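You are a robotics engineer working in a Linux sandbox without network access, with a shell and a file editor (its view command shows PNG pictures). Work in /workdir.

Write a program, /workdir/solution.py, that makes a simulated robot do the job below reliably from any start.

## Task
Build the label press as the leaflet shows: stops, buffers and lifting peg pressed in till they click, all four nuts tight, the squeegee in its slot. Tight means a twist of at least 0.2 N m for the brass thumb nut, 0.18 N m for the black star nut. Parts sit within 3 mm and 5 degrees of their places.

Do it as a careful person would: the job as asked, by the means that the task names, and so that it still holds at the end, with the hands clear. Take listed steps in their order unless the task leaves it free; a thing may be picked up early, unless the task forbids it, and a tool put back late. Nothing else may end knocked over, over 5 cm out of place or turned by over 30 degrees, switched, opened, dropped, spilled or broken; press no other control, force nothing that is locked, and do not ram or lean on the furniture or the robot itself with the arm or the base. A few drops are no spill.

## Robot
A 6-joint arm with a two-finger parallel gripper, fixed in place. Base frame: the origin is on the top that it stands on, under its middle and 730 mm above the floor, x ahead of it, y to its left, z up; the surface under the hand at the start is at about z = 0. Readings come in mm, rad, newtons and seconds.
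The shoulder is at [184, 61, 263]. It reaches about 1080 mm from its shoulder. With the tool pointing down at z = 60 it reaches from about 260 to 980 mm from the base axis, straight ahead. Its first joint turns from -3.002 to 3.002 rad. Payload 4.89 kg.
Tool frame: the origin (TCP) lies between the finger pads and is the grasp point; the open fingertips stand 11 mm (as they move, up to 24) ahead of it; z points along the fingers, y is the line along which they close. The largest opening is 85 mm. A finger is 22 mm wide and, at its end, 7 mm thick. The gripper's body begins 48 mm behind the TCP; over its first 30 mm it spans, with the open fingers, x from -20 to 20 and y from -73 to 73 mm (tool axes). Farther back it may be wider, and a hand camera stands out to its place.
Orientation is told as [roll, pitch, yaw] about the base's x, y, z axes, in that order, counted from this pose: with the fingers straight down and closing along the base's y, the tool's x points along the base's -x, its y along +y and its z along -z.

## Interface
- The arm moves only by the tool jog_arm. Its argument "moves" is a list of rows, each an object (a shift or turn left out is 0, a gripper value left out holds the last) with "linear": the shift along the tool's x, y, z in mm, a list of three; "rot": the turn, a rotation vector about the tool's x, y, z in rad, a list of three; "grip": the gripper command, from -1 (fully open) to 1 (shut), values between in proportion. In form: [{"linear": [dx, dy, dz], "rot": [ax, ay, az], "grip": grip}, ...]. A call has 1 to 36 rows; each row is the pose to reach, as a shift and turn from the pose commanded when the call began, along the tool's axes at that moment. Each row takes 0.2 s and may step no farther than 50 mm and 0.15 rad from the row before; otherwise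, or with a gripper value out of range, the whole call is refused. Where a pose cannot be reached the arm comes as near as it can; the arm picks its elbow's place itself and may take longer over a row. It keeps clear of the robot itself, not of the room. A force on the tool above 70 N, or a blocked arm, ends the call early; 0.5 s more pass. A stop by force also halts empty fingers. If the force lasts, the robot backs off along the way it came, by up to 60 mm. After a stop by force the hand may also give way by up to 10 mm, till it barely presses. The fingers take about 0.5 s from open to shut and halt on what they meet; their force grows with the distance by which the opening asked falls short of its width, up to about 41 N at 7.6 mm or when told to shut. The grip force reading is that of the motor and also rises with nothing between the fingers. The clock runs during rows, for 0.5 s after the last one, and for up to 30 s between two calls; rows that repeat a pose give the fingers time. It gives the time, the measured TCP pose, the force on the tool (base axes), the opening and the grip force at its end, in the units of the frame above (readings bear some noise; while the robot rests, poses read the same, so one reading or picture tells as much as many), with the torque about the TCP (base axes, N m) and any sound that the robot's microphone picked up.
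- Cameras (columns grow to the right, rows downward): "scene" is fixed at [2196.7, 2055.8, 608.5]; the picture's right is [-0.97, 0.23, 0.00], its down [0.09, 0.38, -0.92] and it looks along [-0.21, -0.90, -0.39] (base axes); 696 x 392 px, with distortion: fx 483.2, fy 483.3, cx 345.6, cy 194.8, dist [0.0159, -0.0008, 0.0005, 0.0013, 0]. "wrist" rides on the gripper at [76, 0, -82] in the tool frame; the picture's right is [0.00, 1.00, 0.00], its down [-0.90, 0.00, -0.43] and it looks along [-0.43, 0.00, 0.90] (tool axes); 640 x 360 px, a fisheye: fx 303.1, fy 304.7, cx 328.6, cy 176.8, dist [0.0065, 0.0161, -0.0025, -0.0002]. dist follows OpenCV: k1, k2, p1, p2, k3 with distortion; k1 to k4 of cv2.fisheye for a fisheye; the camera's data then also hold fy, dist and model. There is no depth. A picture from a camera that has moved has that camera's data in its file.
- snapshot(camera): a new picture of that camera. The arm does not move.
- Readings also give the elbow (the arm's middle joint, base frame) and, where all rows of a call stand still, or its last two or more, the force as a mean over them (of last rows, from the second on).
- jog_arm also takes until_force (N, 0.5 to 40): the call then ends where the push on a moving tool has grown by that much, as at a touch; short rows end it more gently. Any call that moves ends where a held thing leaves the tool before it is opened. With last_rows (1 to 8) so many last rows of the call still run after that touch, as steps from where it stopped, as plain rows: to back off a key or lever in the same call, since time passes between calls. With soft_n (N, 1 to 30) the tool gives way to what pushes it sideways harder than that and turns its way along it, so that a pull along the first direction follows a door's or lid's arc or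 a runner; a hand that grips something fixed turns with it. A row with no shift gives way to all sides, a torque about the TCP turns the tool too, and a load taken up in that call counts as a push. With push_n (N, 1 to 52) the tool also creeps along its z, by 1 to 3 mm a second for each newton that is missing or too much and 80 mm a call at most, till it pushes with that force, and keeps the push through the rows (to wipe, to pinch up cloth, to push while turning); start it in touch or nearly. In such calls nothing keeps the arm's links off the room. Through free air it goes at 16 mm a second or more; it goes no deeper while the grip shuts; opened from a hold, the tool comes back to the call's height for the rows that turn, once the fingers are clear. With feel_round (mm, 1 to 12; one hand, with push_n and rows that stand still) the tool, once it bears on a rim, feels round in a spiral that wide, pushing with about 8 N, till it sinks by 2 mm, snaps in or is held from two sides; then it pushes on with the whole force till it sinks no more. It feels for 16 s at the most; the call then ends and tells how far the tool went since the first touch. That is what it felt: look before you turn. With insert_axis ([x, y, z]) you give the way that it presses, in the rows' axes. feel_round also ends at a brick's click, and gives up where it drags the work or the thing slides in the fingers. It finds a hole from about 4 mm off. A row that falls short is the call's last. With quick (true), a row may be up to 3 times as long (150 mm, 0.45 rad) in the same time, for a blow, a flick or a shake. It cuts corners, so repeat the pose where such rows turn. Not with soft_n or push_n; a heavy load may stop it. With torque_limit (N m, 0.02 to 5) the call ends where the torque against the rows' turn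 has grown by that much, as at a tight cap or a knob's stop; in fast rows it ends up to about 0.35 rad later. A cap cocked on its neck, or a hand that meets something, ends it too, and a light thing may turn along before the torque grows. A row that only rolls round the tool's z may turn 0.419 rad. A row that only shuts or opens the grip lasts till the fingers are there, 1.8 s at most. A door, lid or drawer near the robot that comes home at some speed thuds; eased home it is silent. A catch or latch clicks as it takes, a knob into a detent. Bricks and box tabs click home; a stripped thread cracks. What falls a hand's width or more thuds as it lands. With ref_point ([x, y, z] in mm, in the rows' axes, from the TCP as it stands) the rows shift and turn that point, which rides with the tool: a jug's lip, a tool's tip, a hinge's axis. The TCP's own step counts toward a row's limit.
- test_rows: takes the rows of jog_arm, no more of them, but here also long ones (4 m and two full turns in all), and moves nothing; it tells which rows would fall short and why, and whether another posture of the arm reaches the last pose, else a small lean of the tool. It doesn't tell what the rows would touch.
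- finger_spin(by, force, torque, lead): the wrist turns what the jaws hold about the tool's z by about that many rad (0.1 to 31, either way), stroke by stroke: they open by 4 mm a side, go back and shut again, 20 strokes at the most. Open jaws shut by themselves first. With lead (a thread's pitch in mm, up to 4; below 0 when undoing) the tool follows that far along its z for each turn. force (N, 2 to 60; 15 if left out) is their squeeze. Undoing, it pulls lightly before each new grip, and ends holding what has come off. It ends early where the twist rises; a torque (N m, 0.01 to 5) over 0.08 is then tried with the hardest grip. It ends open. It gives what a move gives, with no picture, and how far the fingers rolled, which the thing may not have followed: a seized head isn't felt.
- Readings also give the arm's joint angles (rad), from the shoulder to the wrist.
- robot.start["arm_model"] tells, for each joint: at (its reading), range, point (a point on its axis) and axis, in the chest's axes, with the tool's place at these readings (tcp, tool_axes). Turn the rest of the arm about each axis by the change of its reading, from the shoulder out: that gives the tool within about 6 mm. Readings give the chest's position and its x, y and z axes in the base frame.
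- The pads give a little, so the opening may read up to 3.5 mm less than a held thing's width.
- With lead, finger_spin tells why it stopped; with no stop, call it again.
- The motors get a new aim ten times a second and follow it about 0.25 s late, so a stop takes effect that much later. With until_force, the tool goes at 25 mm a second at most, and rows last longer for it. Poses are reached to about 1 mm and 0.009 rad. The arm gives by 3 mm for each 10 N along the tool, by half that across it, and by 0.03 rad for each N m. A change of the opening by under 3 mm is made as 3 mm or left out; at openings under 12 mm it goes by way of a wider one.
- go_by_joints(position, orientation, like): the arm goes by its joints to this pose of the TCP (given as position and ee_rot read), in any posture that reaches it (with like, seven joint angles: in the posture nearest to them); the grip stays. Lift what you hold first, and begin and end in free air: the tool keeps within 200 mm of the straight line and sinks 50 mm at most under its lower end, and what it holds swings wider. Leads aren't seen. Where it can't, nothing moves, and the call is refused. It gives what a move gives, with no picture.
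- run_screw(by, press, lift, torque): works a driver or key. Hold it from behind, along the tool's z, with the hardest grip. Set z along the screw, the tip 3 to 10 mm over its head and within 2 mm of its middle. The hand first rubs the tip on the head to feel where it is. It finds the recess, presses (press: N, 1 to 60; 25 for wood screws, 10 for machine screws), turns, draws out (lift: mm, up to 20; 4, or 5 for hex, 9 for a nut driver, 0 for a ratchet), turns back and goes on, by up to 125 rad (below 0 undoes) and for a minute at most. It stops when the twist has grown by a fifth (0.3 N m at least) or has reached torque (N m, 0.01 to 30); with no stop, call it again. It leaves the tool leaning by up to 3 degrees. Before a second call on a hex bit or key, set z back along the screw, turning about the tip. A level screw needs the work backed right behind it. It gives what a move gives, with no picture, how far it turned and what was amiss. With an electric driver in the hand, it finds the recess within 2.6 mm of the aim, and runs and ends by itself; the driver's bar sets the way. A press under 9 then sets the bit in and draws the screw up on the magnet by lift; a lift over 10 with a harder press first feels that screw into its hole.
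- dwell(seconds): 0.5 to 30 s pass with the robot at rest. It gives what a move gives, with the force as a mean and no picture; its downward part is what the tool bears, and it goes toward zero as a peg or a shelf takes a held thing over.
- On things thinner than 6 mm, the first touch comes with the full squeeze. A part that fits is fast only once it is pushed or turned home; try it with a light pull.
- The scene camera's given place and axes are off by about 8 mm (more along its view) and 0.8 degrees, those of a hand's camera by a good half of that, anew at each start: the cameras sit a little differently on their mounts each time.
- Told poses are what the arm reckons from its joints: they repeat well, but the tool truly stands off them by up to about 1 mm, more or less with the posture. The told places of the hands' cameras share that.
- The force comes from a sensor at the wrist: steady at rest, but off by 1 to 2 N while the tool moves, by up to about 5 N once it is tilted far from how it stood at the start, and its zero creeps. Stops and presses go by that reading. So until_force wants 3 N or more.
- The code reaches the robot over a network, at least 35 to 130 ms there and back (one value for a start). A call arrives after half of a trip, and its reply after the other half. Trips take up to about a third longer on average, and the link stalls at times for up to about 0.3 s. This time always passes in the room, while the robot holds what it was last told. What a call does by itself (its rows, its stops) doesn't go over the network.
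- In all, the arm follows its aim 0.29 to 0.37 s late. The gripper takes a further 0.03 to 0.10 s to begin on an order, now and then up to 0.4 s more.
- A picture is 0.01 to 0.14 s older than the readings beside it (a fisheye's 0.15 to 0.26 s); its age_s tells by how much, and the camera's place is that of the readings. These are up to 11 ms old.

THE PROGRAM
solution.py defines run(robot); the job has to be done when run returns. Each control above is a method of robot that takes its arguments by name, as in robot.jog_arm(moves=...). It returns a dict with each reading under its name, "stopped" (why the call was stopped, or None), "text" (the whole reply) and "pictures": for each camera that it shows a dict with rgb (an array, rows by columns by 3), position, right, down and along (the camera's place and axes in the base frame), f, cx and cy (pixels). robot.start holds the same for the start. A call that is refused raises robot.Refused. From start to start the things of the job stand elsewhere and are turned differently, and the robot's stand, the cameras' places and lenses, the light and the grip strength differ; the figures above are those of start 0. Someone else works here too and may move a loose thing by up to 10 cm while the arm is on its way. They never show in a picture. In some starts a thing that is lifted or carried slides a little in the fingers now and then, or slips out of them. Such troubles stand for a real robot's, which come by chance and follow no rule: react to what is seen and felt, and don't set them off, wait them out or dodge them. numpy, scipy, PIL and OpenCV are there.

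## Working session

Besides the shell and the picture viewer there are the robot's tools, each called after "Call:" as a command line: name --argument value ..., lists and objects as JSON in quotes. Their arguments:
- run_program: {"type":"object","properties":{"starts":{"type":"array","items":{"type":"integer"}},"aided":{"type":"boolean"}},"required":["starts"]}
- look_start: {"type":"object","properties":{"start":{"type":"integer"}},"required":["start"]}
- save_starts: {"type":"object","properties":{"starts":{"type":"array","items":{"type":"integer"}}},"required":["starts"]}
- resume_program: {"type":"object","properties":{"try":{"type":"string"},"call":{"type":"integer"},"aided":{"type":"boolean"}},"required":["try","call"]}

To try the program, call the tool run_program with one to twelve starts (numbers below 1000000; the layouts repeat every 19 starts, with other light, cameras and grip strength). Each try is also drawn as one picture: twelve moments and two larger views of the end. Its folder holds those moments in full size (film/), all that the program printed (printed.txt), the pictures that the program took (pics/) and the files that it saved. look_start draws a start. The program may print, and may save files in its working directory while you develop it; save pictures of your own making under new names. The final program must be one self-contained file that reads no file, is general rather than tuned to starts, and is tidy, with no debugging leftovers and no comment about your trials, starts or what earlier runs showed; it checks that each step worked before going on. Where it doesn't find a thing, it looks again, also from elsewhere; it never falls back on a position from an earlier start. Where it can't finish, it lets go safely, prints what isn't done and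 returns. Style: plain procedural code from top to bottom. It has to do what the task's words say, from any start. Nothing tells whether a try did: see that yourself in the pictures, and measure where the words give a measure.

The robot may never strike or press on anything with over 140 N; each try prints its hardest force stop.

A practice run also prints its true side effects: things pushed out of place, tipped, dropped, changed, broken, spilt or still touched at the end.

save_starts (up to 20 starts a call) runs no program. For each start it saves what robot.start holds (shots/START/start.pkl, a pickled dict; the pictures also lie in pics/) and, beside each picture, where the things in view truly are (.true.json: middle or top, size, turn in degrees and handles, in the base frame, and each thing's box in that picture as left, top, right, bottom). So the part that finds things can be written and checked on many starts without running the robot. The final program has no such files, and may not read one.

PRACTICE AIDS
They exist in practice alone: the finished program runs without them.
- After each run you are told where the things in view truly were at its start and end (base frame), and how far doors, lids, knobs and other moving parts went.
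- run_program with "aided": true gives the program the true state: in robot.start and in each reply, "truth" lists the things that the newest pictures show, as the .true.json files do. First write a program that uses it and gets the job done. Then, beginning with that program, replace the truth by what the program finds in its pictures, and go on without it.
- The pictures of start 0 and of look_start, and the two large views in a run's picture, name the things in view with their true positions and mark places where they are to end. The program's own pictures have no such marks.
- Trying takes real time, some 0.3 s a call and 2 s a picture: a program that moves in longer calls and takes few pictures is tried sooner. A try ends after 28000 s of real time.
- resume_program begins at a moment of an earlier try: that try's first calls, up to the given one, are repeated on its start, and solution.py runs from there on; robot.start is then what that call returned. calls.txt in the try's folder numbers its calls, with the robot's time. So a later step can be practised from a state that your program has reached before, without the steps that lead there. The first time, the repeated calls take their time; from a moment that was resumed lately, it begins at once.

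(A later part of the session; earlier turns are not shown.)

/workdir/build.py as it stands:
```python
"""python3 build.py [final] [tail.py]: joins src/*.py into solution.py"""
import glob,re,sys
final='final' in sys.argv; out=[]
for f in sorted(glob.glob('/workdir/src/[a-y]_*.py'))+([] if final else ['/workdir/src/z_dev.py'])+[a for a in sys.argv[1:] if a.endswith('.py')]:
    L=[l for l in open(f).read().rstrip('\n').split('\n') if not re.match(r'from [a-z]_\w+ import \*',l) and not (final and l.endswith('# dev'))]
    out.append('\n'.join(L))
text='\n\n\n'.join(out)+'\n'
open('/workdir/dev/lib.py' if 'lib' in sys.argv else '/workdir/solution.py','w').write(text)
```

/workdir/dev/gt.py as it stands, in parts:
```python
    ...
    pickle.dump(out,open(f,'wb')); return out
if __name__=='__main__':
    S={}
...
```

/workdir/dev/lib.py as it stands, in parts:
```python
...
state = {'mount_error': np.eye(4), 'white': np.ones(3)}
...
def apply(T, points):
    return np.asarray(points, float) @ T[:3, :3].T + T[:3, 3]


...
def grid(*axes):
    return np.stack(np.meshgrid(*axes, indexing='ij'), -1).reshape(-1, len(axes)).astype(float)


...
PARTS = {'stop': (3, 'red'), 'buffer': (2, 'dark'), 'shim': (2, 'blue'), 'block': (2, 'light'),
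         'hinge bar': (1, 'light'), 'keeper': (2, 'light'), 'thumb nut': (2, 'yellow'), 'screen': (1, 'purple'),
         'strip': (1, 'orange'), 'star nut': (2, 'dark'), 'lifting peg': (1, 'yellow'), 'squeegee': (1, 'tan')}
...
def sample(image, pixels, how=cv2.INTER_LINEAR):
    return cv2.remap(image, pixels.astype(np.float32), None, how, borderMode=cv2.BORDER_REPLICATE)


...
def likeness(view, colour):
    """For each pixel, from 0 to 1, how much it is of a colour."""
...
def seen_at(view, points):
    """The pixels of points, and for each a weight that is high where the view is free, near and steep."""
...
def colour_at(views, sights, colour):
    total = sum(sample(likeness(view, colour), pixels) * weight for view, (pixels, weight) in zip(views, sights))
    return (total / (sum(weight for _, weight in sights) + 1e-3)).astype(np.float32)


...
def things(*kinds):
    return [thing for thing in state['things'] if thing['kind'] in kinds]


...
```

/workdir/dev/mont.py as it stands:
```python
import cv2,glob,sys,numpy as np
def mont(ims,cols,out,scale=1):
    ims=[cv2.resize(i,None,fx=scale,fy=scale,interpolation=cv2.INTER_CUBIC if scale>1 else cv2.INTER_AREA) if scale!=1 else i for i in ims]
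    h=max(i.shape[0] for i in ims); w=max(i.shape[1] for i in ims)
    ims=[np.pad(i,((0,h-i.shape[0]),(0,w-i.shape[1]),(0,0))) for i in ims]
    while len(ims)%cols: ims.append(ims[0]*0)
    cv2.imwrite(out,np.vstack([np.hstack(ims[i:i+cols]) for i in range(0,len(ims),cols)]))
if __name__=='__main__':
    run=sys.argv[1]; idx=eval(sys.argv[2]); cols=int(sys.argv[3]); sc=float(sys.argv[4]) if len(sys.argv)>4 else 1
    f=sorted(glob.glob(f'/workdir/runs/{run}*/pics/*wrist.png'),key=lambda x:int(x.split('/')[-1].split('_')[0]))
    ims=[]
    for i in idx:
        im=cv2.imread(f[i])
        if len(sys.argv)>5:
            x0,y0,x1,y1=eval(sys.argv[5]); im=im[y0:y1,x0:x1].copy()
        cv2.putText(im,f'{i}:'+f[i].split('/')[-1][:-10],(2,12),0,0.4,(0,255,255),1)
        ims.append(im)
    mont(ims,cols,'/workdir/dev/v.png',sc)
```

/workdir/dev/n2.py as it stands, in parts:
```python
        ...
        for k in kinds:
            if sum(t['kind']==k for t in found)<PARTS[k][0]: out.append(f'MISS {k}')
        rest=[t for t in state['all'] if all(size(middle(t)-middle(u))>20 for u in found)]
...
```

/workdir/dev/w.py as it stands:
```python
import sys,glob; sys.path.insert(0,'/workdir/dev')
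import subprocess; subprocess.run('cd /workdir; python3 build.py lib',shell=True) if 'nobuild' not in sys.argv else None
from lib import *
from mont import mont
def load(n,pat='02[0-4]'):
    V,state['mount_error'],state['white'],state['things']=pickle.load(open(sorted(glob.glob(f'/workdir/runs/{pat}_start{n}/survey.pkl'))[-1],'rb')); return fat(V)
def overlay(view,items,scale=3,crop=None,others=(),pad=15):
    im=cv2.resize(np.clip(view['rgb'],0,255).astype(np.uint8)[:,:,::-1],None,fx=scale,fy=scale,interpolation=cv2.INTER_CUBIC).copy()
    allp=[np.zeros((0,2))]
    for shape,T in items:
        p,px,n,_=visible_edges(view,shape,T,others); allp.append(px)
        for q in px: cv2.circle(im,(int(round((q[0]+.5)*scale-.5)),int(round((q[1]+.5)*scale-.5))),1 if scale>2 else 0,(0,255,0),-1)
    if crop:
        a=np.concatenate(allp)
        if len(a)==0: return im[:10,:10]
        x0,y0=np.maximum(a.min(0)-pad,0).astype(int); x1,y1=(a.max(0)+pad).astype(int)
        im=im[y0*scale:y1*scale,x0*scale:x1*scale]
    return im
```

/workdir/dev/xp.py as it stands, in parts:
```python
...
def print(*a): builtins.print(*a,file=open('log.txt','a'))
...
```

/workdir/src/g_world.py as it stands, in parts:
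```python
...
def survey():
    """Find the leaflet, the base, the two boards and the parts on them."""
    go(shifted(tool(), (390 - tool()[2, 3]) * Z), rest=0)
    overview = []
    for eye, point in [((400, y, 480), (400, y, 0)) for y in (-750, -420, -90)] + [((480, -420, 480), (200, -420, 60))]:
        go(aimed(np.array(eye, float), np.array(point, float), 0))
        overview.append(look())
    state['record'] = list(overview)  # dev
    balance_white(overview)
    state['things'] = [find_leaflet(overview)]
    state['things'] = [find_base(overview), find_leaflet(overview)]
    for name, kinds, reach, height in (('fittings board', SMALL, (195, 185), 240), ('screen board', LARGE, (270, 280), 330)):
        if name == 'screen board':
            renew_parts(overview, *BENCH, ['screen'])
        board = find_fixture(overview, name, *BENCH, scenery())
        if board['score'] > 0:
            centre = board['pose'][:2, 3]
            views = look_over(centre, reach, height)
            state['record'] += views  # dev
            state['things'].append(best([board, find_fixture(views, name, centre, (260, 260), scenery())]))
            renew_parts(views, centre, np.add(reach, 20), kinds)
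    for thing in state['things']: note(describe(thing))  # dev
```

Call:
run_program --starts '[30,31,32,33,34,35,36,37]'

```text
start 30: the program ran to its end; ended at 114 s after 48 calls; force stops 0; side effects: none; picture: runs/022_start30/film.png
truly, at the start (base frame, mm): press base middle [442.0, -339.0, 26.0], turned 90.0 degrees; blue shim middle [417.0, -129.0, 20.0], turned 90.0 degrees; white bearing block middle [338.0, -83.0, 16.0], turned -139.0 degrees; keeper plate middle [417.0, -9.0, 21.0], turned 90.0 degrees; blue shim middle [417.0, -69.0, 20.0], turned 90.0 degrees; white bearing block middle [333.0, 61.0, 16.0], turned 0.0 degrees; keeper plate middle [417.0, 51.0, 21.0], turned 90.0 degrees; hinge bar middle [525.0, -646.0, 31.0], turned 86.0 degrees; label screen middle [359.0, -731.0, 18.0], turned -88.0 degrees; orange clamp strip middle [623.0, -624.0, 16.0], turned -80.0 degrees; small squeegee middle [335.0, -557.0, 38.0], turned 102.0 degrees; red lay stop middle [562.0, -149.0, 22.0], turned 90.0 degrees; red lay stop middle [562.0, -105.0, 22.0], turned 90.0 degrees; red lay stop middle [562.0, -61.0, 22.0], turned 90.0 degrees; black buffer middle [562.0, -17.0, 23.0], turned 90.0 degrees; black buffer middle [562.0, 27.0, 23.0], turned 90.0 degrees
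truly, at the end (base frame, mm): press base middle [442.0, -339.0, 26.0], turned 90.0 degrees; blue shim middle [417.0, -129.0, 20.0], turned 90.0 degrees; white bearing block middle [338.0, -83.0, 16.0], turned -139.0 degrees; keeper plate middle [417.0, -9.0, 21.0], turned 90.0 degrees; blue shim middle [417.0, -69.0, 20.0], turned 90.0 degrees; white bearing block middle [333.0, 61.0, 16.0], turned 0.0 degrees; keeper plate middle [417.0, 51.0, 21.0], turned 90.0 degrees; hinge bar middle [525.0, -646.0, 31.0], turned 86.0 degrees; label screen middle [359.0, -731.0, 18.0], turned -88.0 degrees; orange clamp strip middle [623.0, -624.0, 16.0], turned -80.0 degrees; small squeegee middle [335.0, -557.0, 38.0], turned 102.0 degrees; red lay stop middle [562.0, -149.0, 22.0], turned 90.0 degrees; red lay stop middle [562.0, -105.0, 22.0], turned 90.0 degrees; red lay stop middle [562.0, -61.0, 22.0], turned 90.0 degrees; brass thumb nut middle [504.0, -114.0, 17.0], turned 125.0 degrees; brass thumb nut middle [500.0, -69.0, 17.0], turned 90.0 degrees

start 31: the program ran to its end; ended at 111 s after 47 calls; force stops 0; side effects: none; picture: runs/022_start31/film.png
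truly, at the start (base frame, mm): press base middle [442.0, -439.0, 26.0], turned 90.0 degrees; blue shim middle [417.0, -229.0, 20.0], turned 90.0 degrees; white bearing block middle [320.0, -155.0, 16.0], turned -73.0 degrees; keeper plate middle [417.0, -109.0, 21.0], turned 90.0 degrees; blue shim middle [417.0, -169.0, 20.0], turned 90.0 degrees; white bearing block middle [329.0, -12.0, 16.0], turned -107.0 degrees; keeper plate middle [417.0, -49.0, 21.0], turned 90.0 degrees; hinge bar middle [548.0, -786.0, 31.0], turned 97.0 degrees; label screen middle [375.0, -816.0, 18.0], turned 97.0 degrees; orange clamp strip middle [624.0, -756.0, 4.0], turned -80.0 degrees; small squeegee middle [392.0, -653.0, 38.0], turned -91.0 degrees; red lay stop middle [526.0, -166.0, 16.0], turned -152.0 degrees; red lay stop middle [562.0, -205.0, 22.0], turned 90.0 degrees; red lay stop middle [428.0, -269.0, 16.0], turned -33.0 degrees; black buffer middle [483.0, -176.0, 18.0], turned -149.0 degrees; black buffer middle [538.0, -70.0, 18.0], turned -16.0 degrees
truly, at the end (base frame, mm): press base middle [442.0, -439.0, 26.0], turned 90.0 degrees; blue shim middle [417.0, -229.0, 20.0], turned 90.0 degrees; white bearing block middle [320.0, -155.0, 16.0], turned -73.0 degrees; keeper plate middle [417.0, -109.0, 21.0], turned 90.0 degrees; blue shim middle [417.0, -169.0, 20.0], turned 90.0 degrees; white bearing block middle [329.0, -12.0, 16.0], turned -107.0 degrees; keeper plate middle [417.0, -49.0, 21.0], turned 90.0 degrees; hinge bar middle [548.0, -786.0, 31.0], turned 97.0 degrees; label screen middle [375.0, -816.0, 18.0], turned 97.0 degrees; orange clamp strip middle [624.0, -756.0, 4.0], turned -80.0 degrees; small squeegee middle [392.0, -653.0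, 38.0], turned -91.0 degrees; red lay stop middle [428.0, -269.0, 16.0], turned -33.0 degrees; black buffer middle [483.0, -176.0, 18.0], turned -149.0 degrees; brass thumb nut middle [500.0, -229.0, 17.0], turned 90.0 degrees; brass thumb nut middle [320.0, -261.0, 17.0], turned 96.0 degrees; black star nut middle [484.0, -127.0, 17.0], turned 167.0 degrees

start 32: the program ran to its end; ended at 100 s after 47 calls; force stops 0; side effects: none; picture: runs/022_start32/film.png
truly, at the start (base frame, mm): press base middle [442.0, -439.0, 26.0], turned 90.0 degrees; blue shim middle [411.0, -227.0, 20.0], turned 89.0 degrees; white bearing block middle [325.0, -190.0, 16.0], turned 179.0 degrees; keeper plate middle [414.0, -107.0, 21.0], turned 89.0 degrees; blue shim middle [413.0, -167.0, 20.0], turned 89.0 degrees; white bearing block middle [328.0, -80.0, 16.0], turned 179.0 degrees; keeper plate middle [415.0, -47.0, 21.0], turned 89.0 degrees; hinge bar middle [522.0, -762.0, 31.0], turned 91.0 degrees; label screen middle [350.0, -839.0, 18.0], turned -57.0 degrees; orange clamp strip middle [589.0, -761.0, 21.0], turned 91.0 degrees; small squeegee middle [381.0, -685.0, 38.0], turned 96.0 degrees; red lay stop middle [526.0, -265.0, 16.0], turned 95.0 degrees; red lay stop middle [557.0, -206.0, 22.0], turned 89.0 degrees; red lay stop middle [475.0, -195.0, 16.0], turned 110.0 degrees; black buffer middle [559.0, -118.0, 23.0], turned 89.0 degrees; black buffer middle [357.0, -12.0, 18.0], turned 103.0 degrees
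truly, at the end (base frame, mm): press base middle [442.0, -439.0, 26.0], turned 90.0 degrees; blue shim middle [411.0, -227.0, 20.0], turned 89.0 degrees; white bearing block middle [325.0, -190.0, 16.0], turned 179.0 degrees; keeper plate middle [414.0, -107.0, 21.0], turned 89.0 degrees; blue shim middle [413.0, -167.0, 20.0], turned 89.0 degrees; white bearing block middle [328.0, -80.0, 16.0], turned 179.0 degrees; keeper plate middle [415.0, -47.0, 21.0], turned 89.0 degrees; hinge bar middle [522.0, -762.0, 31.0], turned 91.0 degrees; label screen middle [350.0, -839.0, 18.0], turned -57.0 degrees; orange clamp strip middle [589.0, -761.0, 21.0], turned 91.0 degrees; small squeegee middle [381.0, -685.0, 38.0], turned 96.0 degrees; red lay stop middle [526.0, -265.0, 16.0], turned 95.0 degrees; red lay stop middle [557.0, -206.0, 22.0], turned 89.0 degrees; red lay stop middle [475.0, -195.0, 16.0], turned 110.0 degrees; black buffer middle [559.0, -118.0, 23.0], turned 89.0 degrees; brass thumb nut middle [494.0, -229.0, 17.0], turned 89.0 degrees

start 33: the program ran to its end; ended at 103 s after 47 calls; force stops 0; side effects: none; picture: runs/022_start33/film.png
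truly, at the start (base frame, mm): press base middle [442.0, -439.0, 26.0], turned 90.0 degrees; blue shim middle [417.0, -229.0, 20.0], turned 90.0 degrees; white bearing block middle [330.0, -194.0, 16.0], turned 180.0 degrees; keeper plate middle [417.0, -109.0, 21.0], turned 90.0 degrees; blue shim middle [417.0, -169.0, 20.0], turned 90.0 degrees; white bearing block middle [326.0, -109.0, 16.0], turned -77.0 degrees; keeper plate middle [417.0, -49.0, 21.0], turned 90.0 degrees; hinge bar middle [515.0, -770.0, 31.0], turned 92.0 degrees; label screen middle [327.0, -854.0, 18.0], turned -153.0 degrees; orange clamp strip middle [620.0, -741.0, 4.0], turned 87.0 degrees; small squeegee middle [418.0, -677.0, 38.0], turned 113.0 degrees; red lay stop middle [441.0, -263.0, 16.0], turned 138.0 degrees; red lay stop middle [487.0, -213.0, 16.0], turned -143.0 degrees; black buffer middle [368.0, -269.0, 18.0], turned -76.0 degrees; black buffer middle [562.0, -73.0, 23.0], turned 90.0 degrees; brass thumb nut middle [501.0, -256.0, 17.0], turned -151.0 degrees
truly, at the end (base frame, mm): press base middle [442.0, -439.0, 26.0], turned 90.0 degrees; blue shim middle [417.0, -229.0, 20.0], turned 90.0 degrees; white bearing block middle [330.0, -194.0, 16.0], turned 180.0 degrees; keeper plate middle [417.0, -109.0, 21.0], turned 90.0 degrees; blue shim middle [417.0, -169.0, 20.0], turned 90.0 degrees; white bearing block middle [326.0, -109.0, 16.0], turned -77.0 degrees; keeper plate middle [417.0, -49.0, 21.0], turned 90.0 degrees; hinge bar middle [515.0, -770.0, 31.0], turned 92.0 degrees; label screen middle [327.0, -854.0, 18.0], turned -153.0 degrees; orange clamp strip middle [620.0, -741.0, 4.0], turned 87.0 degrees; small squeegee middle [418.0, -677.0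, 38.0], turned 113.0 degrees; red lay stop middle [441.0, -263.0, 16.0], turned 138.0 degrees; black buffer middle [368.0, -269.0, 18.0], turned -76.0 degrees; brass thumb nut middle [483.0, -146.0, 17.0], turned -82.0 degrees; black star nut middle [508.0, -96.0, 17.0], turned 134.0 degrees; black star nut middle [489.0, -12.0, 17.0], turned -133.0 degrees

start 34: the program ran to its end; ended at 103 s after 47 calls; force stops 0; side effects: none; picture: runs/022_start34/film.png
truly, at the start (base frame, mm): press base middle [442.0, -339.0, 26.0], turned 90.0 degrees; blue shim middle [417.0, -129.0, 20.0], turned 90.0 degrees; white bearing block middle [314.0, -123.0, 16.0], turned 45.0 degrees; keeper plate middle [417.0, -9.0, 21.0], turned 90.0 degrees; blue shim middle [417.0, -69.0, 20.0], turned 90.0 degrees; white bearing block middle [336.0, -6.0, 16.0], turned -42.0 degrees; keeper plate middle [417.0, 51.0, 21.0], turned 90.0 degrees; hinge bar middle [528.0, -620.0, 31.0], turned 93.0 degrees; label screen middle [357.0, -720.0, 18.0], turned 121.0 degrees; orange clamp strip middle [595.0, -617.0, 21.0], turned 93.0 degrees; small squeegee middle [360.0, -523.0, 38.0], turned 93.0 degrees; red lay stop middle [562.0, -149.0, 22.0], turned 90.0 degrees; red lay stop middle [562.0, -105.0, 22.0], turned 90.0 degrees; red lay stop middle [562.0, -61.0, 22.0], turned 90.0 degrees; black buffer middle [562.0, -17.0, 23.0], turned 90.0 degrees; black buffer middle [562.0, 27.0, 23.0], turned 90.0 degrees
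truly, at the end (base frame, mm): press base middle [442.0, -339.0, 26.0], turned 90.0 degrees; blue shim middle [417.0, -129.0, 20.0], turned 90.0 degrees; white bearing block middle [314.0, -123.0, 16.0], turned 45.0 degrees; keeper plate middle [417.0, -9.0, 21.0], turned 90.0 degrees; blue shim middle [417.0, -69.0, 20.0], turned 90.0 degrees; white bearing block middle [336.0, -6.0, 16.0], turned -42.0 degrees; keeper plate middle [417.0, 51.0, 21.0], turned 90.0 degrees; hinge bar middle [528.0, -620.0, 31.0], turned 93.0 degrees; label screen middle [357.0, -720.0, 18.0], turned 121.0 degrees; orange clamp strip middle [595.0, -617.0, 21.0], turned 93.0 degrees; small squeegee middle [360.0, -523.0, 38.0], turned 93.0 degrees; red lay stop middle [562.0, -149.0, 22.0], turned 90.0 degrees; red lay stop middle [562.0, -105.0, 22.0], turned 90.0 degrees; red lay stop middle [562.0, -61.0, 22.0], turned 90.0 degrees; black buffer middle [562.0, -17.0, 23.0], turned 90.0 degrees; brass thumb nut middle [522.0, -152.0, 17.0], turned -3.0 degrees

start 35: the program ran to its end; ended at 118 s after 48 calls; force stops 0; side effects: none; picture: runs/022_start35/film.png
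truly, at the start (base frame, mm): press base middle [442.0, -439.0, 26.0], turned 90.0 degrees; blue shim middle [417.0, -229.0, 19.0], turned 90.0 degrees; white bearing block middle [313.0, -264.0, 16.0], turned -113.0 degrees; keeper plate middle [417.0, -109.0, 21.0], turned 90.0 degrees; blue shim middle [417.0, -169.0, 19.0], turned 90.0 degrees; white bearing block middle [343.0, -28.0, 16.0], turned -15.0 degrees; keeper plate middle [417.0, -49.0, 21.0], turned 90.0 degrees; hinge bar middle [524.0, -739.0, 31.0], turned 90.0 degrees; label screen middle [325.0, -782.0, 18.0], turned 97.0 degrees; orange clamp strip middle [609.0, -599.0, 12.0], turned 87.0 degrees; small squeegee middle [362.0, -634.0, 38.0], turned 90.0 degrees; red lay stop middle [493.0, -156.0, 16.0], turned -85.0 degrees; red lay stop middle [402.0, -12.0, 16.0], turned -78.0 degrees; red lay stop middle [525.0, -195.0, 16.0], turned 109.0 degrees; black buffer middle [562.0, -117.0, 23.0], turned 90.0 degrees; black buffer middle [533.0, -73.0, 18.0], turned 143.0 degrees
truly, at the end (base frame, mm): press base middle [442.0, -439.0, 26.0], turned 90.0 degrees; blue shim middle [417.0, -229.0, 19.0], turned 90.0 degrees; white bearing block middle [313.0, -264.0, 16.0], turned -113.0 degrees; keeper plate middle [417.0, -109.0, 21.0], turned 90.0 degrees; blue shim middle [417.0, -169.0, 19.0], turned 90.0 degrees; white bearing block middle [343.0, -28.0, 16.0], turned -15.0 degrees; keeper plate middle [417.0, -49.0, 21.0], turned 90.0 degrees; hinge bar middle [524.0, -739.0, 31.0], turned 90.0 degrees; label screen middle [325.0, -782.0, 18.0], turned 97.0 degrees; orange clamp strip middle [609.0, -599.0, 12.0], turned 87.0 degrees; small squeegee middle [362.0, -634.0, 38.0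], turned 90.0 degrees; red lay stop middle [493.0, -156.0, 16.0], turned -85.0 degrees; red lay stop middle [525.0, -195.0, 16.0], turned 109.0 degrees; black buffer middle [562.0, -117.0, 23.0], turned 90.0 degrees; black buffer middle [533.0, -73.0, 18.0], turned 143.0 degrees; brass thumb nut middle [483.0, -243.0, 17.0], turned 19.0 degrees

start 36: the program ran to its end; ended at 105 s after 47 calls; force stops 0; side effects: none; picture: runs/022_start36/film.png
truly, at the start (base frame, mm): press base middle [392.0, -389.0, 26.0], turned 90.0 degrees; blue shim middle [363.0, -181.0, 20.0], turned 93.0 degrees; white bearing block middle [275.0, -215.0, 16.0], turned 114.0 degrees; keeper plate middle [358.0, -62.0, 21.0], turned 93.0 degrees; blue shim middle [361.0, -122.0, 20.0], turned 93.0 degrees; white bearing block middle [269.0, -40.0, 16.0], turned -177.0 degrees; keeper plate middle [355.0, -2.0, 21.0], turned 93.0 degrees; hinge bar middle [475.0, -689.0, 31.0], turned 90.0 degrees; label screen middle [307.0, -813.0, 18.0], turned -24.0 degrees; orange clamp strip middle [574.0, -587.0, 10.0], turned -91.0 degrees; small squeegee middle [374.0, -630.0, 38.0], turned -135.0 degrees; red lay stop middle [507.0, -151.0, 22.0], turned -14.0 degrees; red lay stop middle [475.0, -72.0, 16.0], turned -91.0 degrees; red lay stop middle [505.0, -107.0, 22.0], turned 93.0 degrees; black buffer middle [503.0, -63.0, 23.0], turned 93.0 degrees; black buffer middle [501.0, -19.0, 23.0], turned 93.0 degrees
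truly, at the end (base frame, mm): press base middle [392.0, -389.0, 26.0], turned 90.0 degrees; blue shim middle [363.0, -181.0, 20.0], turned 93.0 degrees; white bearing block middle [275.0, -215.0, 16.0], turned 114.0 degrees; keeper plate middle [358.0, -62.0, 21.0], turned 93.0 degrees; blue shim middle [361.0, -122.0, 20.0], turned 93.0 degrees; white bearing block middle [269.0, -40.0, 16.0], turned -177.0 degrees; keeper plate middle [355.0, -2.0, 21.0], turned 93.0 degrees; hinge bar middle [475.0, -689.0, 31.0], turned 90.0 degrees; label screen middle [307.0, -813.0, 18.0], turned -24.0 degrees; orange clamp strip middle [574.0, -587.0, 10.0], turned -91.0 degrees; small squeegee middle [374.0, -630.0, 38.0], turned -135.0 degrees; red lay stop middle [507.0, -151.0, 22.0], turned -14.0 degrees; red lay stop middle [505.0, -107.0, 22.0], turned 93.0 degrees; brass thumb nut middle [446.0, -178.0, 17.0], turned 93.0 degrees; brass thumb nut middle [443.0, -118.0, 17.0], turned 93.0 degrees; yellow lifting peg middle [499.0, 25.0, 28.0], turned 93.0 degrees

start 37: the program ran to its end; ended at 100 s after 47 calls; force stops 0; side effects: none; picture: runs/022_start37/film.png
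truly, at the start (base frame, mm): press base middle [442.0, -339.0, 26.0], turned 90.0 degrees; blue shim middle [417.0, -129.0, 20.0], turned 90.0 degrees; white bearing block middle [317.0, -64.0, 16.0], turned -5.0 degrees; keeper plate middle [417.0, -9.0, 21.0], turned 90.0 degrees; blue shim middle [417.0, -69.0, 20.0], turned 90.0 degrees; white bearing block middle [330.0, 16.0, 16.0], turned 180.0 degrees; keeper plate middle [417.0, 51.0, 21.0], turned 90.0 degrees; hinge bar middle [529.0, -669.0, 31.0], turned 87.0 degrees; label screen middle [354.0, -728.0, 18.0], turned -116.0 degrees; orange clamp strip middle [596.0, -672.0, 21.0], turned 87.0 degrees; small squeegee middle [371.0, -557.0, 38.0], turned 87.0 degrees; red lay stop middle [524.0, -155.0, 16.0], turned -3.0 degrees; red lay stop middle [562.0, -105.0, 22.0], turned 90.0 degrees; red lay stop middle [562.0, -61.0, 22.0], turned 90.0 degrees; black buffer middle [562.0, -17.0, 23.0], turned 90.0 degrees; black buffer middle [562.0, 27.0, 23.0], turned 90.0 degrees
truly, at the end (base frame, mm): press base middle [442.0, -339.0, 26.0], turned 90.0 degrees; blue shim middle [417.0, -129.0, 20.0], turned 90.0 degrees; white bearing block middle [317.0, -64.0, 16.0], turned -5.0 degrees; keeper plate middle [417.0, -9.0, 21.0], turned 90.0 degrees; blue shim middle [417.0, -69.0, 20.0], turned 90.0 degrees; white bearing block middle [330.0, 16.0, 16.0], turned 180.0 degrees; keeper plate middle [417.0, 51.0, 21.0], turned 90.0 degrees; hinge bar middle [529.0, -669.0, 31.0], turned 87.0 degrees; label screen middle [354.0, -728.0, 18.0], turned -116.0 degrees; orange clamp strip middle [596.0, -672.0, 21.0], turned 87.0 degrees; small squeegee middle [371.0, -557.0, 38.0], turned 87.0 degrees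; red lay stop middle [524.0, -155.0, 16.0], turned -3.0 degrees; red lay stop middle [562.0, -105.0, 22.0], turned 90.0 degrees; red lay stop middle [562.0, -61.0, 22.0], turned 90.0 degrees; brass thumb nut middle [502.0, -111.0, 17.0], turned 110.0 degrees; brass thumb nut middle [500.0, -69.0, 17.0], turned 90.0 degrees
```

```bash
cd /workdir/dev; cat > n6.py <<'E'
from w import *
import gt as G_, t2
def truth_of(n):
    return pickle.load(open(f'/workdir/dev/gt_{n%19}.pkl','rb'))
def report(n,extra=''):
    G=truth_of(n); out=[]
    for th in state['things']:
        if th['kind'] in('leaflet','base'): continue
        d,a=t2.cmp(th,G); have=sum(k==th['kind'] for k,_,_ in G)
        full=have>=PARTS.get(th['kind'],(1,))[0]
        if 2.5<d<30 or (a>7 and d<30) or (th['score']<.45 and th['kind'] in PARTS) or (d>=30 and full): out.append(f"{th['kind']} sc{th['score']:.2f} sh{th.get('share',0):.2f} d{d:.1f} a{a:.0f}")
    out+=[f'MISS {k}' for k in PARTS if len(things(k))<PARTS[k][0]]
    print(n,' | '.join(out),extra,flush=True)
if __name__=='__main__':
  for n in eval(sys.argv[1]):
    V=load(n); report(n)
E
python3 n6.py "range(19,38)"; grep -h "base \[" ../runs/02[12]*/log.txt | grep -v yaw | cut -c1-120
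```

```text
19 stop sc0.52 sh0.56 d3.2 a6 | thumb nut sc0.54 sh0.66 d2.5 a0 | lifting peg sc0.45 sh0.51 d5.1 a19 | block sc0.42 sh0.53 d93.8 a89 | strip sc0.55 sh0.66 d3.7 a8 | hinge bar sc0.43 sh0.62 d1.3 a0 | MISS squeegee 
20 lifting peg sc0.42 sh0.49 d99.0 a99 | buffer sc0.45 sh0.52 d1.0 a2 | hinge bar sc0.41 sh0.63 d1.9 a1 | squeegee sc0.50 sh0.58 d276.5 a81 
21 squeegee sc0.40 sh0.65 d2.4 a0 
22 squeegee sc0.29 sh0.39 d244.2 a80 
23 screen board sc0.13 sh0.00 d20.5 a10 | strip sc0.76 sh0.90 d2.8 a1 | hinge bar sc0.44 sh0.82 d2.7 a0 | squeegee sc0.41 sh0.60 d266.8 a77 
24 screen board sc0.22 sh0.00 d16.1 a0 | MISS squeegee 
25 hinge bar sc0.45 sh0.69 d0.8 a0 | squeegee sc0.36 sh0.64 d2.1 a4 | MISS block 
26 strip sc0.62 sh0.78 d1.5 a10 | squeegee sc0.37 sh0.57 d15.7 a0 
27  
28 strip sc0.77 sh0.90 d1.8 a8 | squeegee sc0.35 sh0.50 d1.3 a1 
29 strip sc0.80 sh0.92 d3.6 a19 | MISS block 
30 MISS squeegee 
31 lifting peg sc0.60 sh0.76 d1.2 a9 | block sc0.55 sh0.70 d95.7 a17 | MISS thumb nut | MISS strip 
32 stop sc0.82 sh0.87 d2.5 a3 | stop sc0.79 sh0.81 d2.9 a1 | screen sc0.69 sh0.97 d2.8 a1 | strip sc0.87 sh0.93 d3.5 a1 | squeegee sc0.43 sh0.83 d1.7 a2 
33 screen board sc0.24 sh0.00 d31.1 a0 | strip sc0.25 sh0.46 d14.7 a83 | squeegee sc0.74 sh0.85 d208.8 a64 
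34 squeegee sc0.33 sh0.46 d279.2 a90 
35 strip sc0.84 sh0.96 d2.7 a4 | squeegee sc0.53 sh0.62 d255.4 a87 | MISS block 
36 strip sc0.84 sh1.00 d3.1 a4 | squeegee sc0.41 sh0.63 d1.4 a0 
37 squeegee sc0.38 sh0.67 d3.4 a5 | MISS hinge bar 
[  46s c23 p11] base [ 467.2  -426.04    0.  ] 3.12 0.8 [ 2.95 -4.19  0.83] [-3.72 -4.47 -4.52]
[  52s c23 p11] base [ 505.15 -432.01   -0.  ] 1.65 0.82 [-4.46 -0.08 -2.88] [5.41 3.8  1.06]
[  47s c23 p11] base [ 442.22 -439.79   -0.  ] -0.0 0.87 [ 0.6  -0.81 -1.41] [ -0.29   7.01 -10.27]
[  52s c23 p11] base [ 442.32 -438.9    -0.  ] 0.0 0.85 [0.31 2.9  7.63] [ -1.81 -11.94  -0.54]
[  51s c23 p11] base [ 391.64 -439.11   -0.  ] -0.0 0.82 [-2.01 -1.35 11.23] [-2.97 -4.76  2.08]
[  48s c23 p11] base [ 441.44 -438.36    0.  ] 0.0 0.8 [1.97 2.26 2.55] [ 2.63 -1.11 -2.54]
[  53s c23 p11] base [ 390.8  -438.27   -0.  ] 0.0 0.84 [0.49 2.65 3.31] [ 6.08 -1.5   8.36]
[  51s c23 p11] base [ 390.75 -438.75   -0.  ] 0.0 0.85 [-1.15  1.43  1.4 ] [-4.66  8.33 -5.5 ]
[  50s c23 p11] base [ 442.49 -439.57   -0.  ] 0.0 0.85 [-1.78  0.95  4.02] [ 8.34  8.37 -5.25]
[  48s c23 p11] base [ 442.09 -338.81   -0.  ] 0.0 0.87 [-1.67 -0.16 -4.69] [-6.38 -5.18 -6.34]
[  44s c23 p11] base [ 441.89 -439.94    0.  ] 0.0 0.88 [5.4  0.38 5.98] [-0.49  4.17 -4.86]
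[  46s c23 p11] base [ 441.41 -439.18   -0.  ] -0.0 0.89 [-1.96  3.19 -0.63] [ 3.3   0.31 -3.7 ]
[  50s c23 p11] base [ 442.01 -439.37   -0.  ] 0.0 0.8 [2.49 4.97 0.2 ] [ 6.88 -0.65  6.11]
[  47s c23 p11] base [ 442.57 -339.45   -0.  ] 0.0 0.87 [ 0.7  -2.01 -6.14] [-0.33  4.17 -2.01]
[  47s c23 p11] base [ 442.35 -438.57   -0.  ] 0.0 0.87 [ 1.62 -2.92  0.31] [-7.1   7.97 -7.75]
[  49s c23 p11] base [ 391.96 -388.08   -0.  ] 0.0 0.85 [ 2.73  2.67 -4.94] [-3.23 -3.36 -1.97]
[  47s c23 p11] base [ 441.8  -339.02   -0.  ] 0.0 0.89 [ 7.23 -0.89 -1.75] [ 4.88 -1.09  0.11]
```

```bash
cd /workdir/dev; cat > n7.py <<'E'
from w import *
ims=[]
for n,colour,z,which in eval(sys.argv[1]):
    V=load(n); b=things(['fittings board','screen board'][which])[0]; views=V[11:17] if which==0 else V[17:]
    c=b['pose'][:2,3]; r=(215,205) if which==0 else (290,300); p=1.3 if which==0 else 1.9
    xs,ys=(np.arange(-a,a,p)+b for a,b in zip(r,c)); P=grid(xs,ys,[z]).reshape(len(xs),-1,3)
    S=[seen_at(v,P) for v in views]; rgb=sum(sample(v['rgb'],px)*w[...,None] for v,(px,w) in zip(views,S))/(sum(w for _,w in S)[...,None]+1e-3)
    L=colour_at(views,S,colour); im=np.hstack([rgb[...,::-1],np.dstack([L*255]*3)]).clip(0,255).astype(np.uint8).copy(); cv2.putText(im,f'{n} {colour}',(2,12),0,.45,(0,255,255)); ims.append(im)
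mont(ims,3,'v.png')
E
python3 n7.py "[(25,'light',24,0),(29,'light',24,0),(35,'light',24,0),(31,'light',24,0),(31,'yellow',24,0),(31,'orange',8,1),(33,'orange',8,1),(37,'light',28,1),(23,'brown',9,1),(24,'brown',9,1),(22,'tan',66,1),(34,'tan',66,1)]"
```

```text
(no output)
```

View /workdir/dev/v.png

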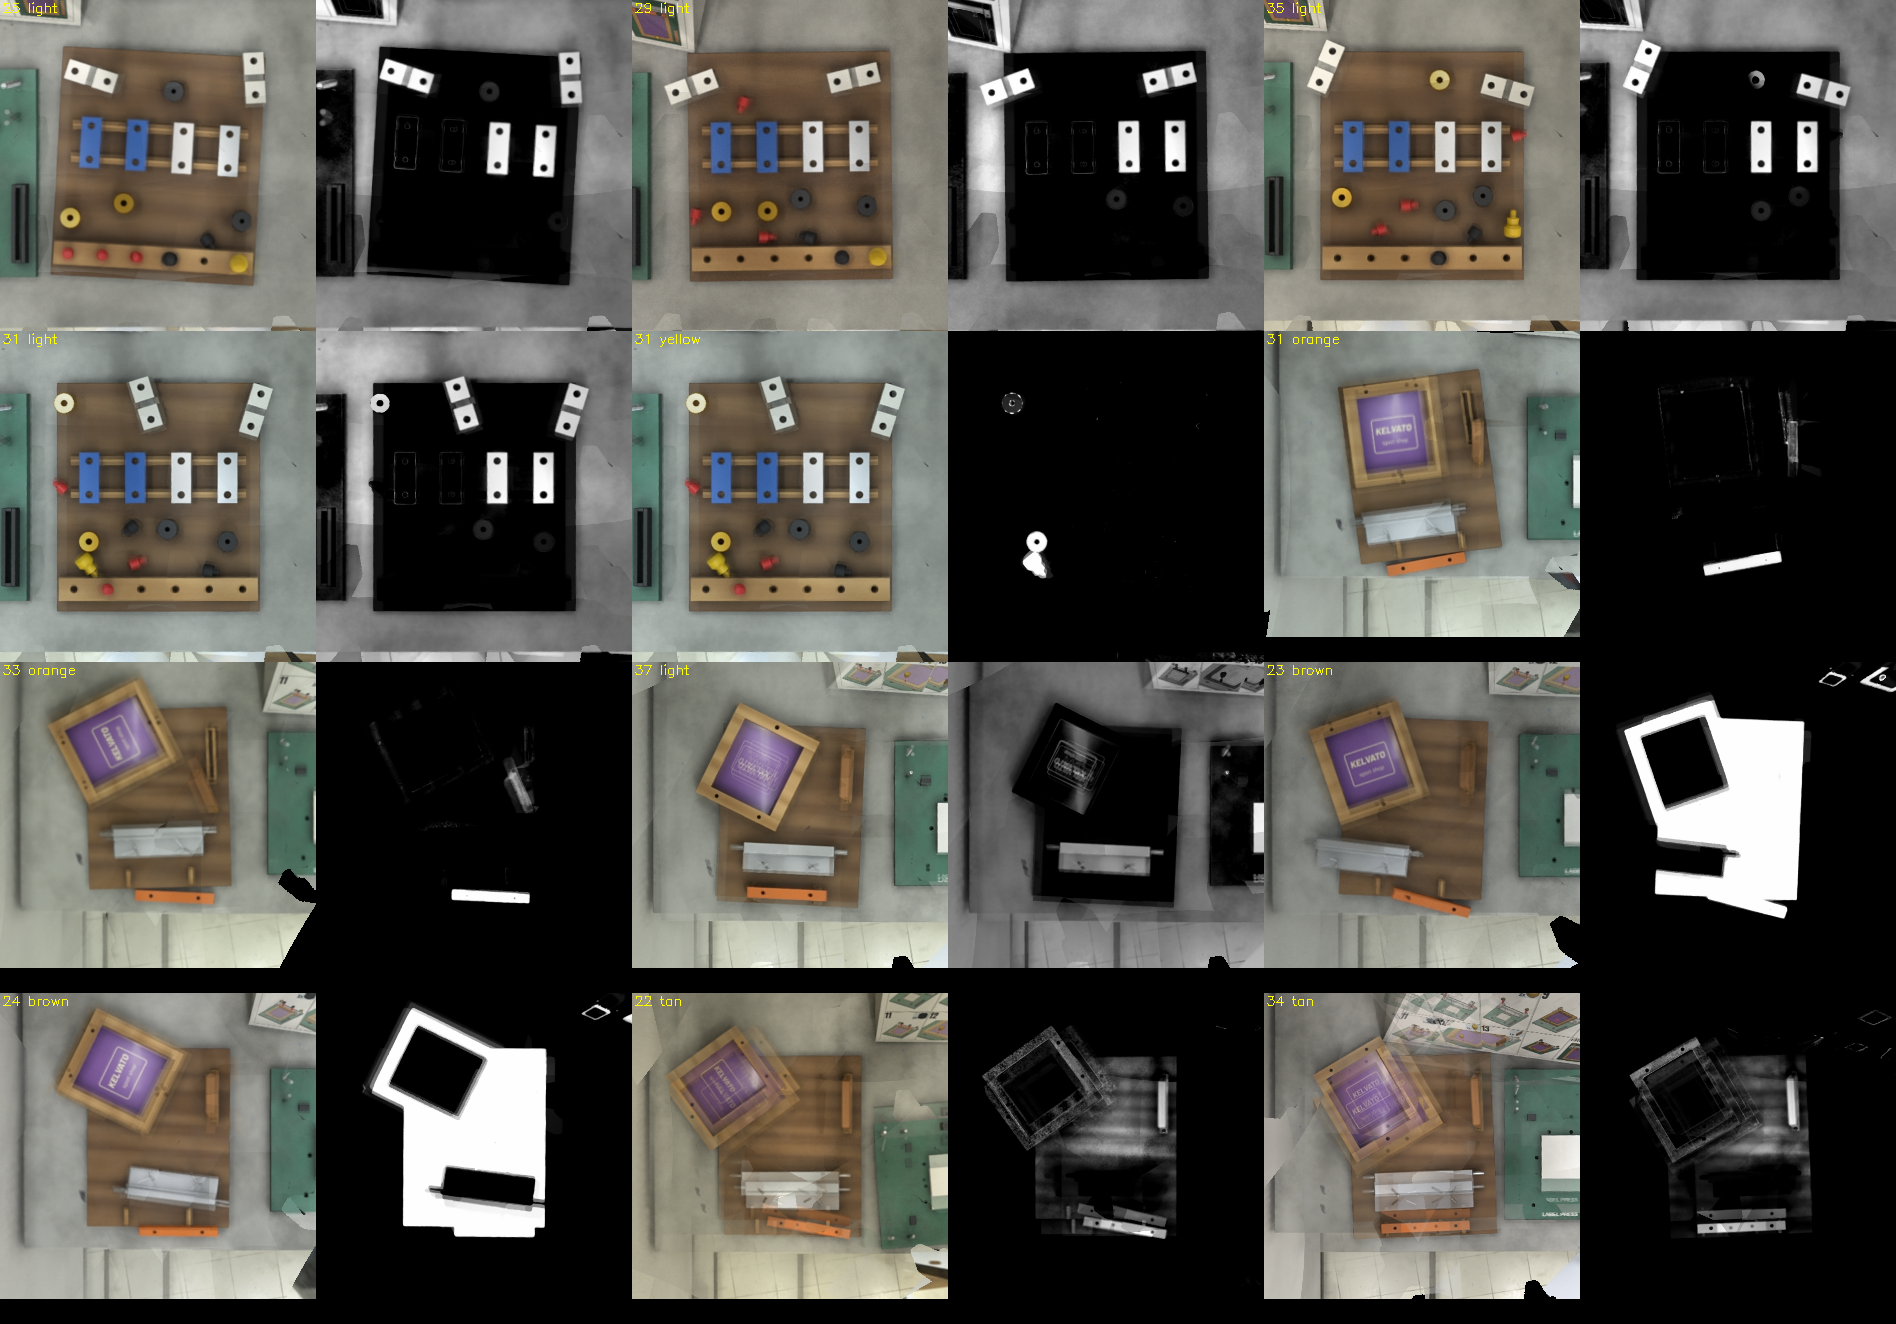

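```bash
cd /workdir/dev; cat > n8.py <<'E'
from w import *
rows={}
for n in range(19,38):
    V=load(n); G=pickle.load(open(f'gt_{n%19}.pkl','rb'))
    items=[('nut',apply(t['pose'],[(8,0,16),(-8,0,16),(0,8,16),(0,-8,16)])) for t in things('thumb nut')]+([('nut',np.array([[328.,-261,25],[312,-261,25]]))] if n==31 else [])
    items+=[('board',apply(t['pose'],[(x,y,9) for x in(-25,-70) for y in(-60,0,60)])) for t in things('fittings board')]+[('sboard',apply(t['pose'],[(x,y,9) for x in(20,0) for y in(40,80)])) for t in things('screen board')]
    items+=[('strip',apply(t['pose'],[(0,y,8) for y in(-60,0,60)])) for t in things('strip') if t['score']>.5]+[('frame',apply(t['pose'],[(x,y,18) for x in(-50,0,50) for y in(-74,74)])) for t in things('screen')]
    items+=[('squee',apply(T,[(x,0,57) for x in(-30,0,30)])) for k,T,q in G if k=='squeegee']
    for v in V[:3]+V[11:]:
        likeness(v,'red')
        for k,p in items:
            px,wt=seen_at(v,p[None])
            for u in px[0][wt[0]>1.5].round().astype(int): rows.setdefault(k,[]).append([c[u[1],u[0]] for c in v['hsv']]+list(v['rgb'][u[1],u[0]])+[n])
for k,r in rows.items():
    r=np.array(r); r[:,0]=(r[:,0]+60)%360-60; print(k,len(r),*[np.percentile(r[:,i],[1,10,50,90,99]) for i in range(3)])
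r=np.array(rows['nut']); b=r[r[:,1]<.3]; print(len(b)); print(b[::max(1,len(b)//25)])
E
python3 n8.py
```

```text
sboard 404 [ 24.27  25.76  27.43  29.23 226.05] [0.07 0.34 0.38 0.41 0.57] [0.52 0.69 0.93 1.11 1.65]
strip 217 [19.41 20.83 22.17 23.76 25.3 ] [0.52 0.59 0.68 0.74 0.75] [1.01 1.25 1.42 1.72 1.86]
frame 520 [31.61 32.35 33.6  34.43 35.09] [0.37 0.39 0.43 0.47 0.49] [0.99 1.1  1.28 1.58 1.76]
squee 265 [24.24 25.36 26.75 28.12 28.79] [0.39 0.42 0.49 0.51 0.52] [0.97 1.1  1.29 1.46 1.63]
nut 851 [40.7  41.52 42.69 50.   62.22] [0.2  0.55 0.71 0.75 0.78] [0.84 1.   1.49 2.11 2.37]
board 588 [20.58 22.65 25.67 27.91 29.36] [0.26 0.28 0.34 0.39 0.42] [0.6  0.7  0.89 1.09 1.19]
24
[[ 53.01   0.26   2.14 255.   248.   180.    25.  ]
 [ 46.2    0.14   2.13 255.   248.   209.    25.  ]
 [ 48.26   0.19   2.14 255.   247.   196.    25.  ]
 [ 52.21   0.23   2.15 255.   250.   188.    25.  ]
 [ 54.13   0.29   1.95 246.   239.   165.    25.  ]
 [ 62.59   0.26   1.73 255.   255.   175.    26.  ]
 [ 62.59   0.26   1.73 255.   255.   175.    26.  ]
 [ 60.3    0.26   2.02 232.   233.   165.    28.  ]
 [ 59.65   0.24   2.   230.   230.   167.    28.  ]
 [ 60.14   0.24   2.03 232.   232.   169.    28.  ]
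 [ 57.71   0.11   2.03 232.   231.   199.    28.  ]
 [ 57.45   0.25   2.04 234.   232.   168.    28.  ]
 [ 59.28   0.16   2.03 232.   232.   188.    28.  ]
 [ 35.69   0.08   2.37 240.   243.   223.    31.  ]
 [ 33.56   0.07   2.37 239.   244.   227.    31.  ]
 [ 55.31   0.28   1.79 255.   255.   174.    33.  ]
 [ 63.18   0.24   2.13 252.   248.   173.    35.  ]
 [ 64.27   0.15   2.13 255.   251.   196.    35.  ]
 [ 67.8    0.13   2.15 255.   253.   202.    35.  ]
 [ 62.87   0.27   2.14 254.   250.   168.    35.  ]
 [ 48.61   0.27   2.11 255.   255.   184.    36.  ]
 [ 40.54   0.15   2.11 254.   255.   217.    36.  ]
 [ 45.73   0.21   2.12 255.   255.   201.    36.  ]
 [ 47.83   0.23   2.09 249.   250.   189.    36.  ]]
```

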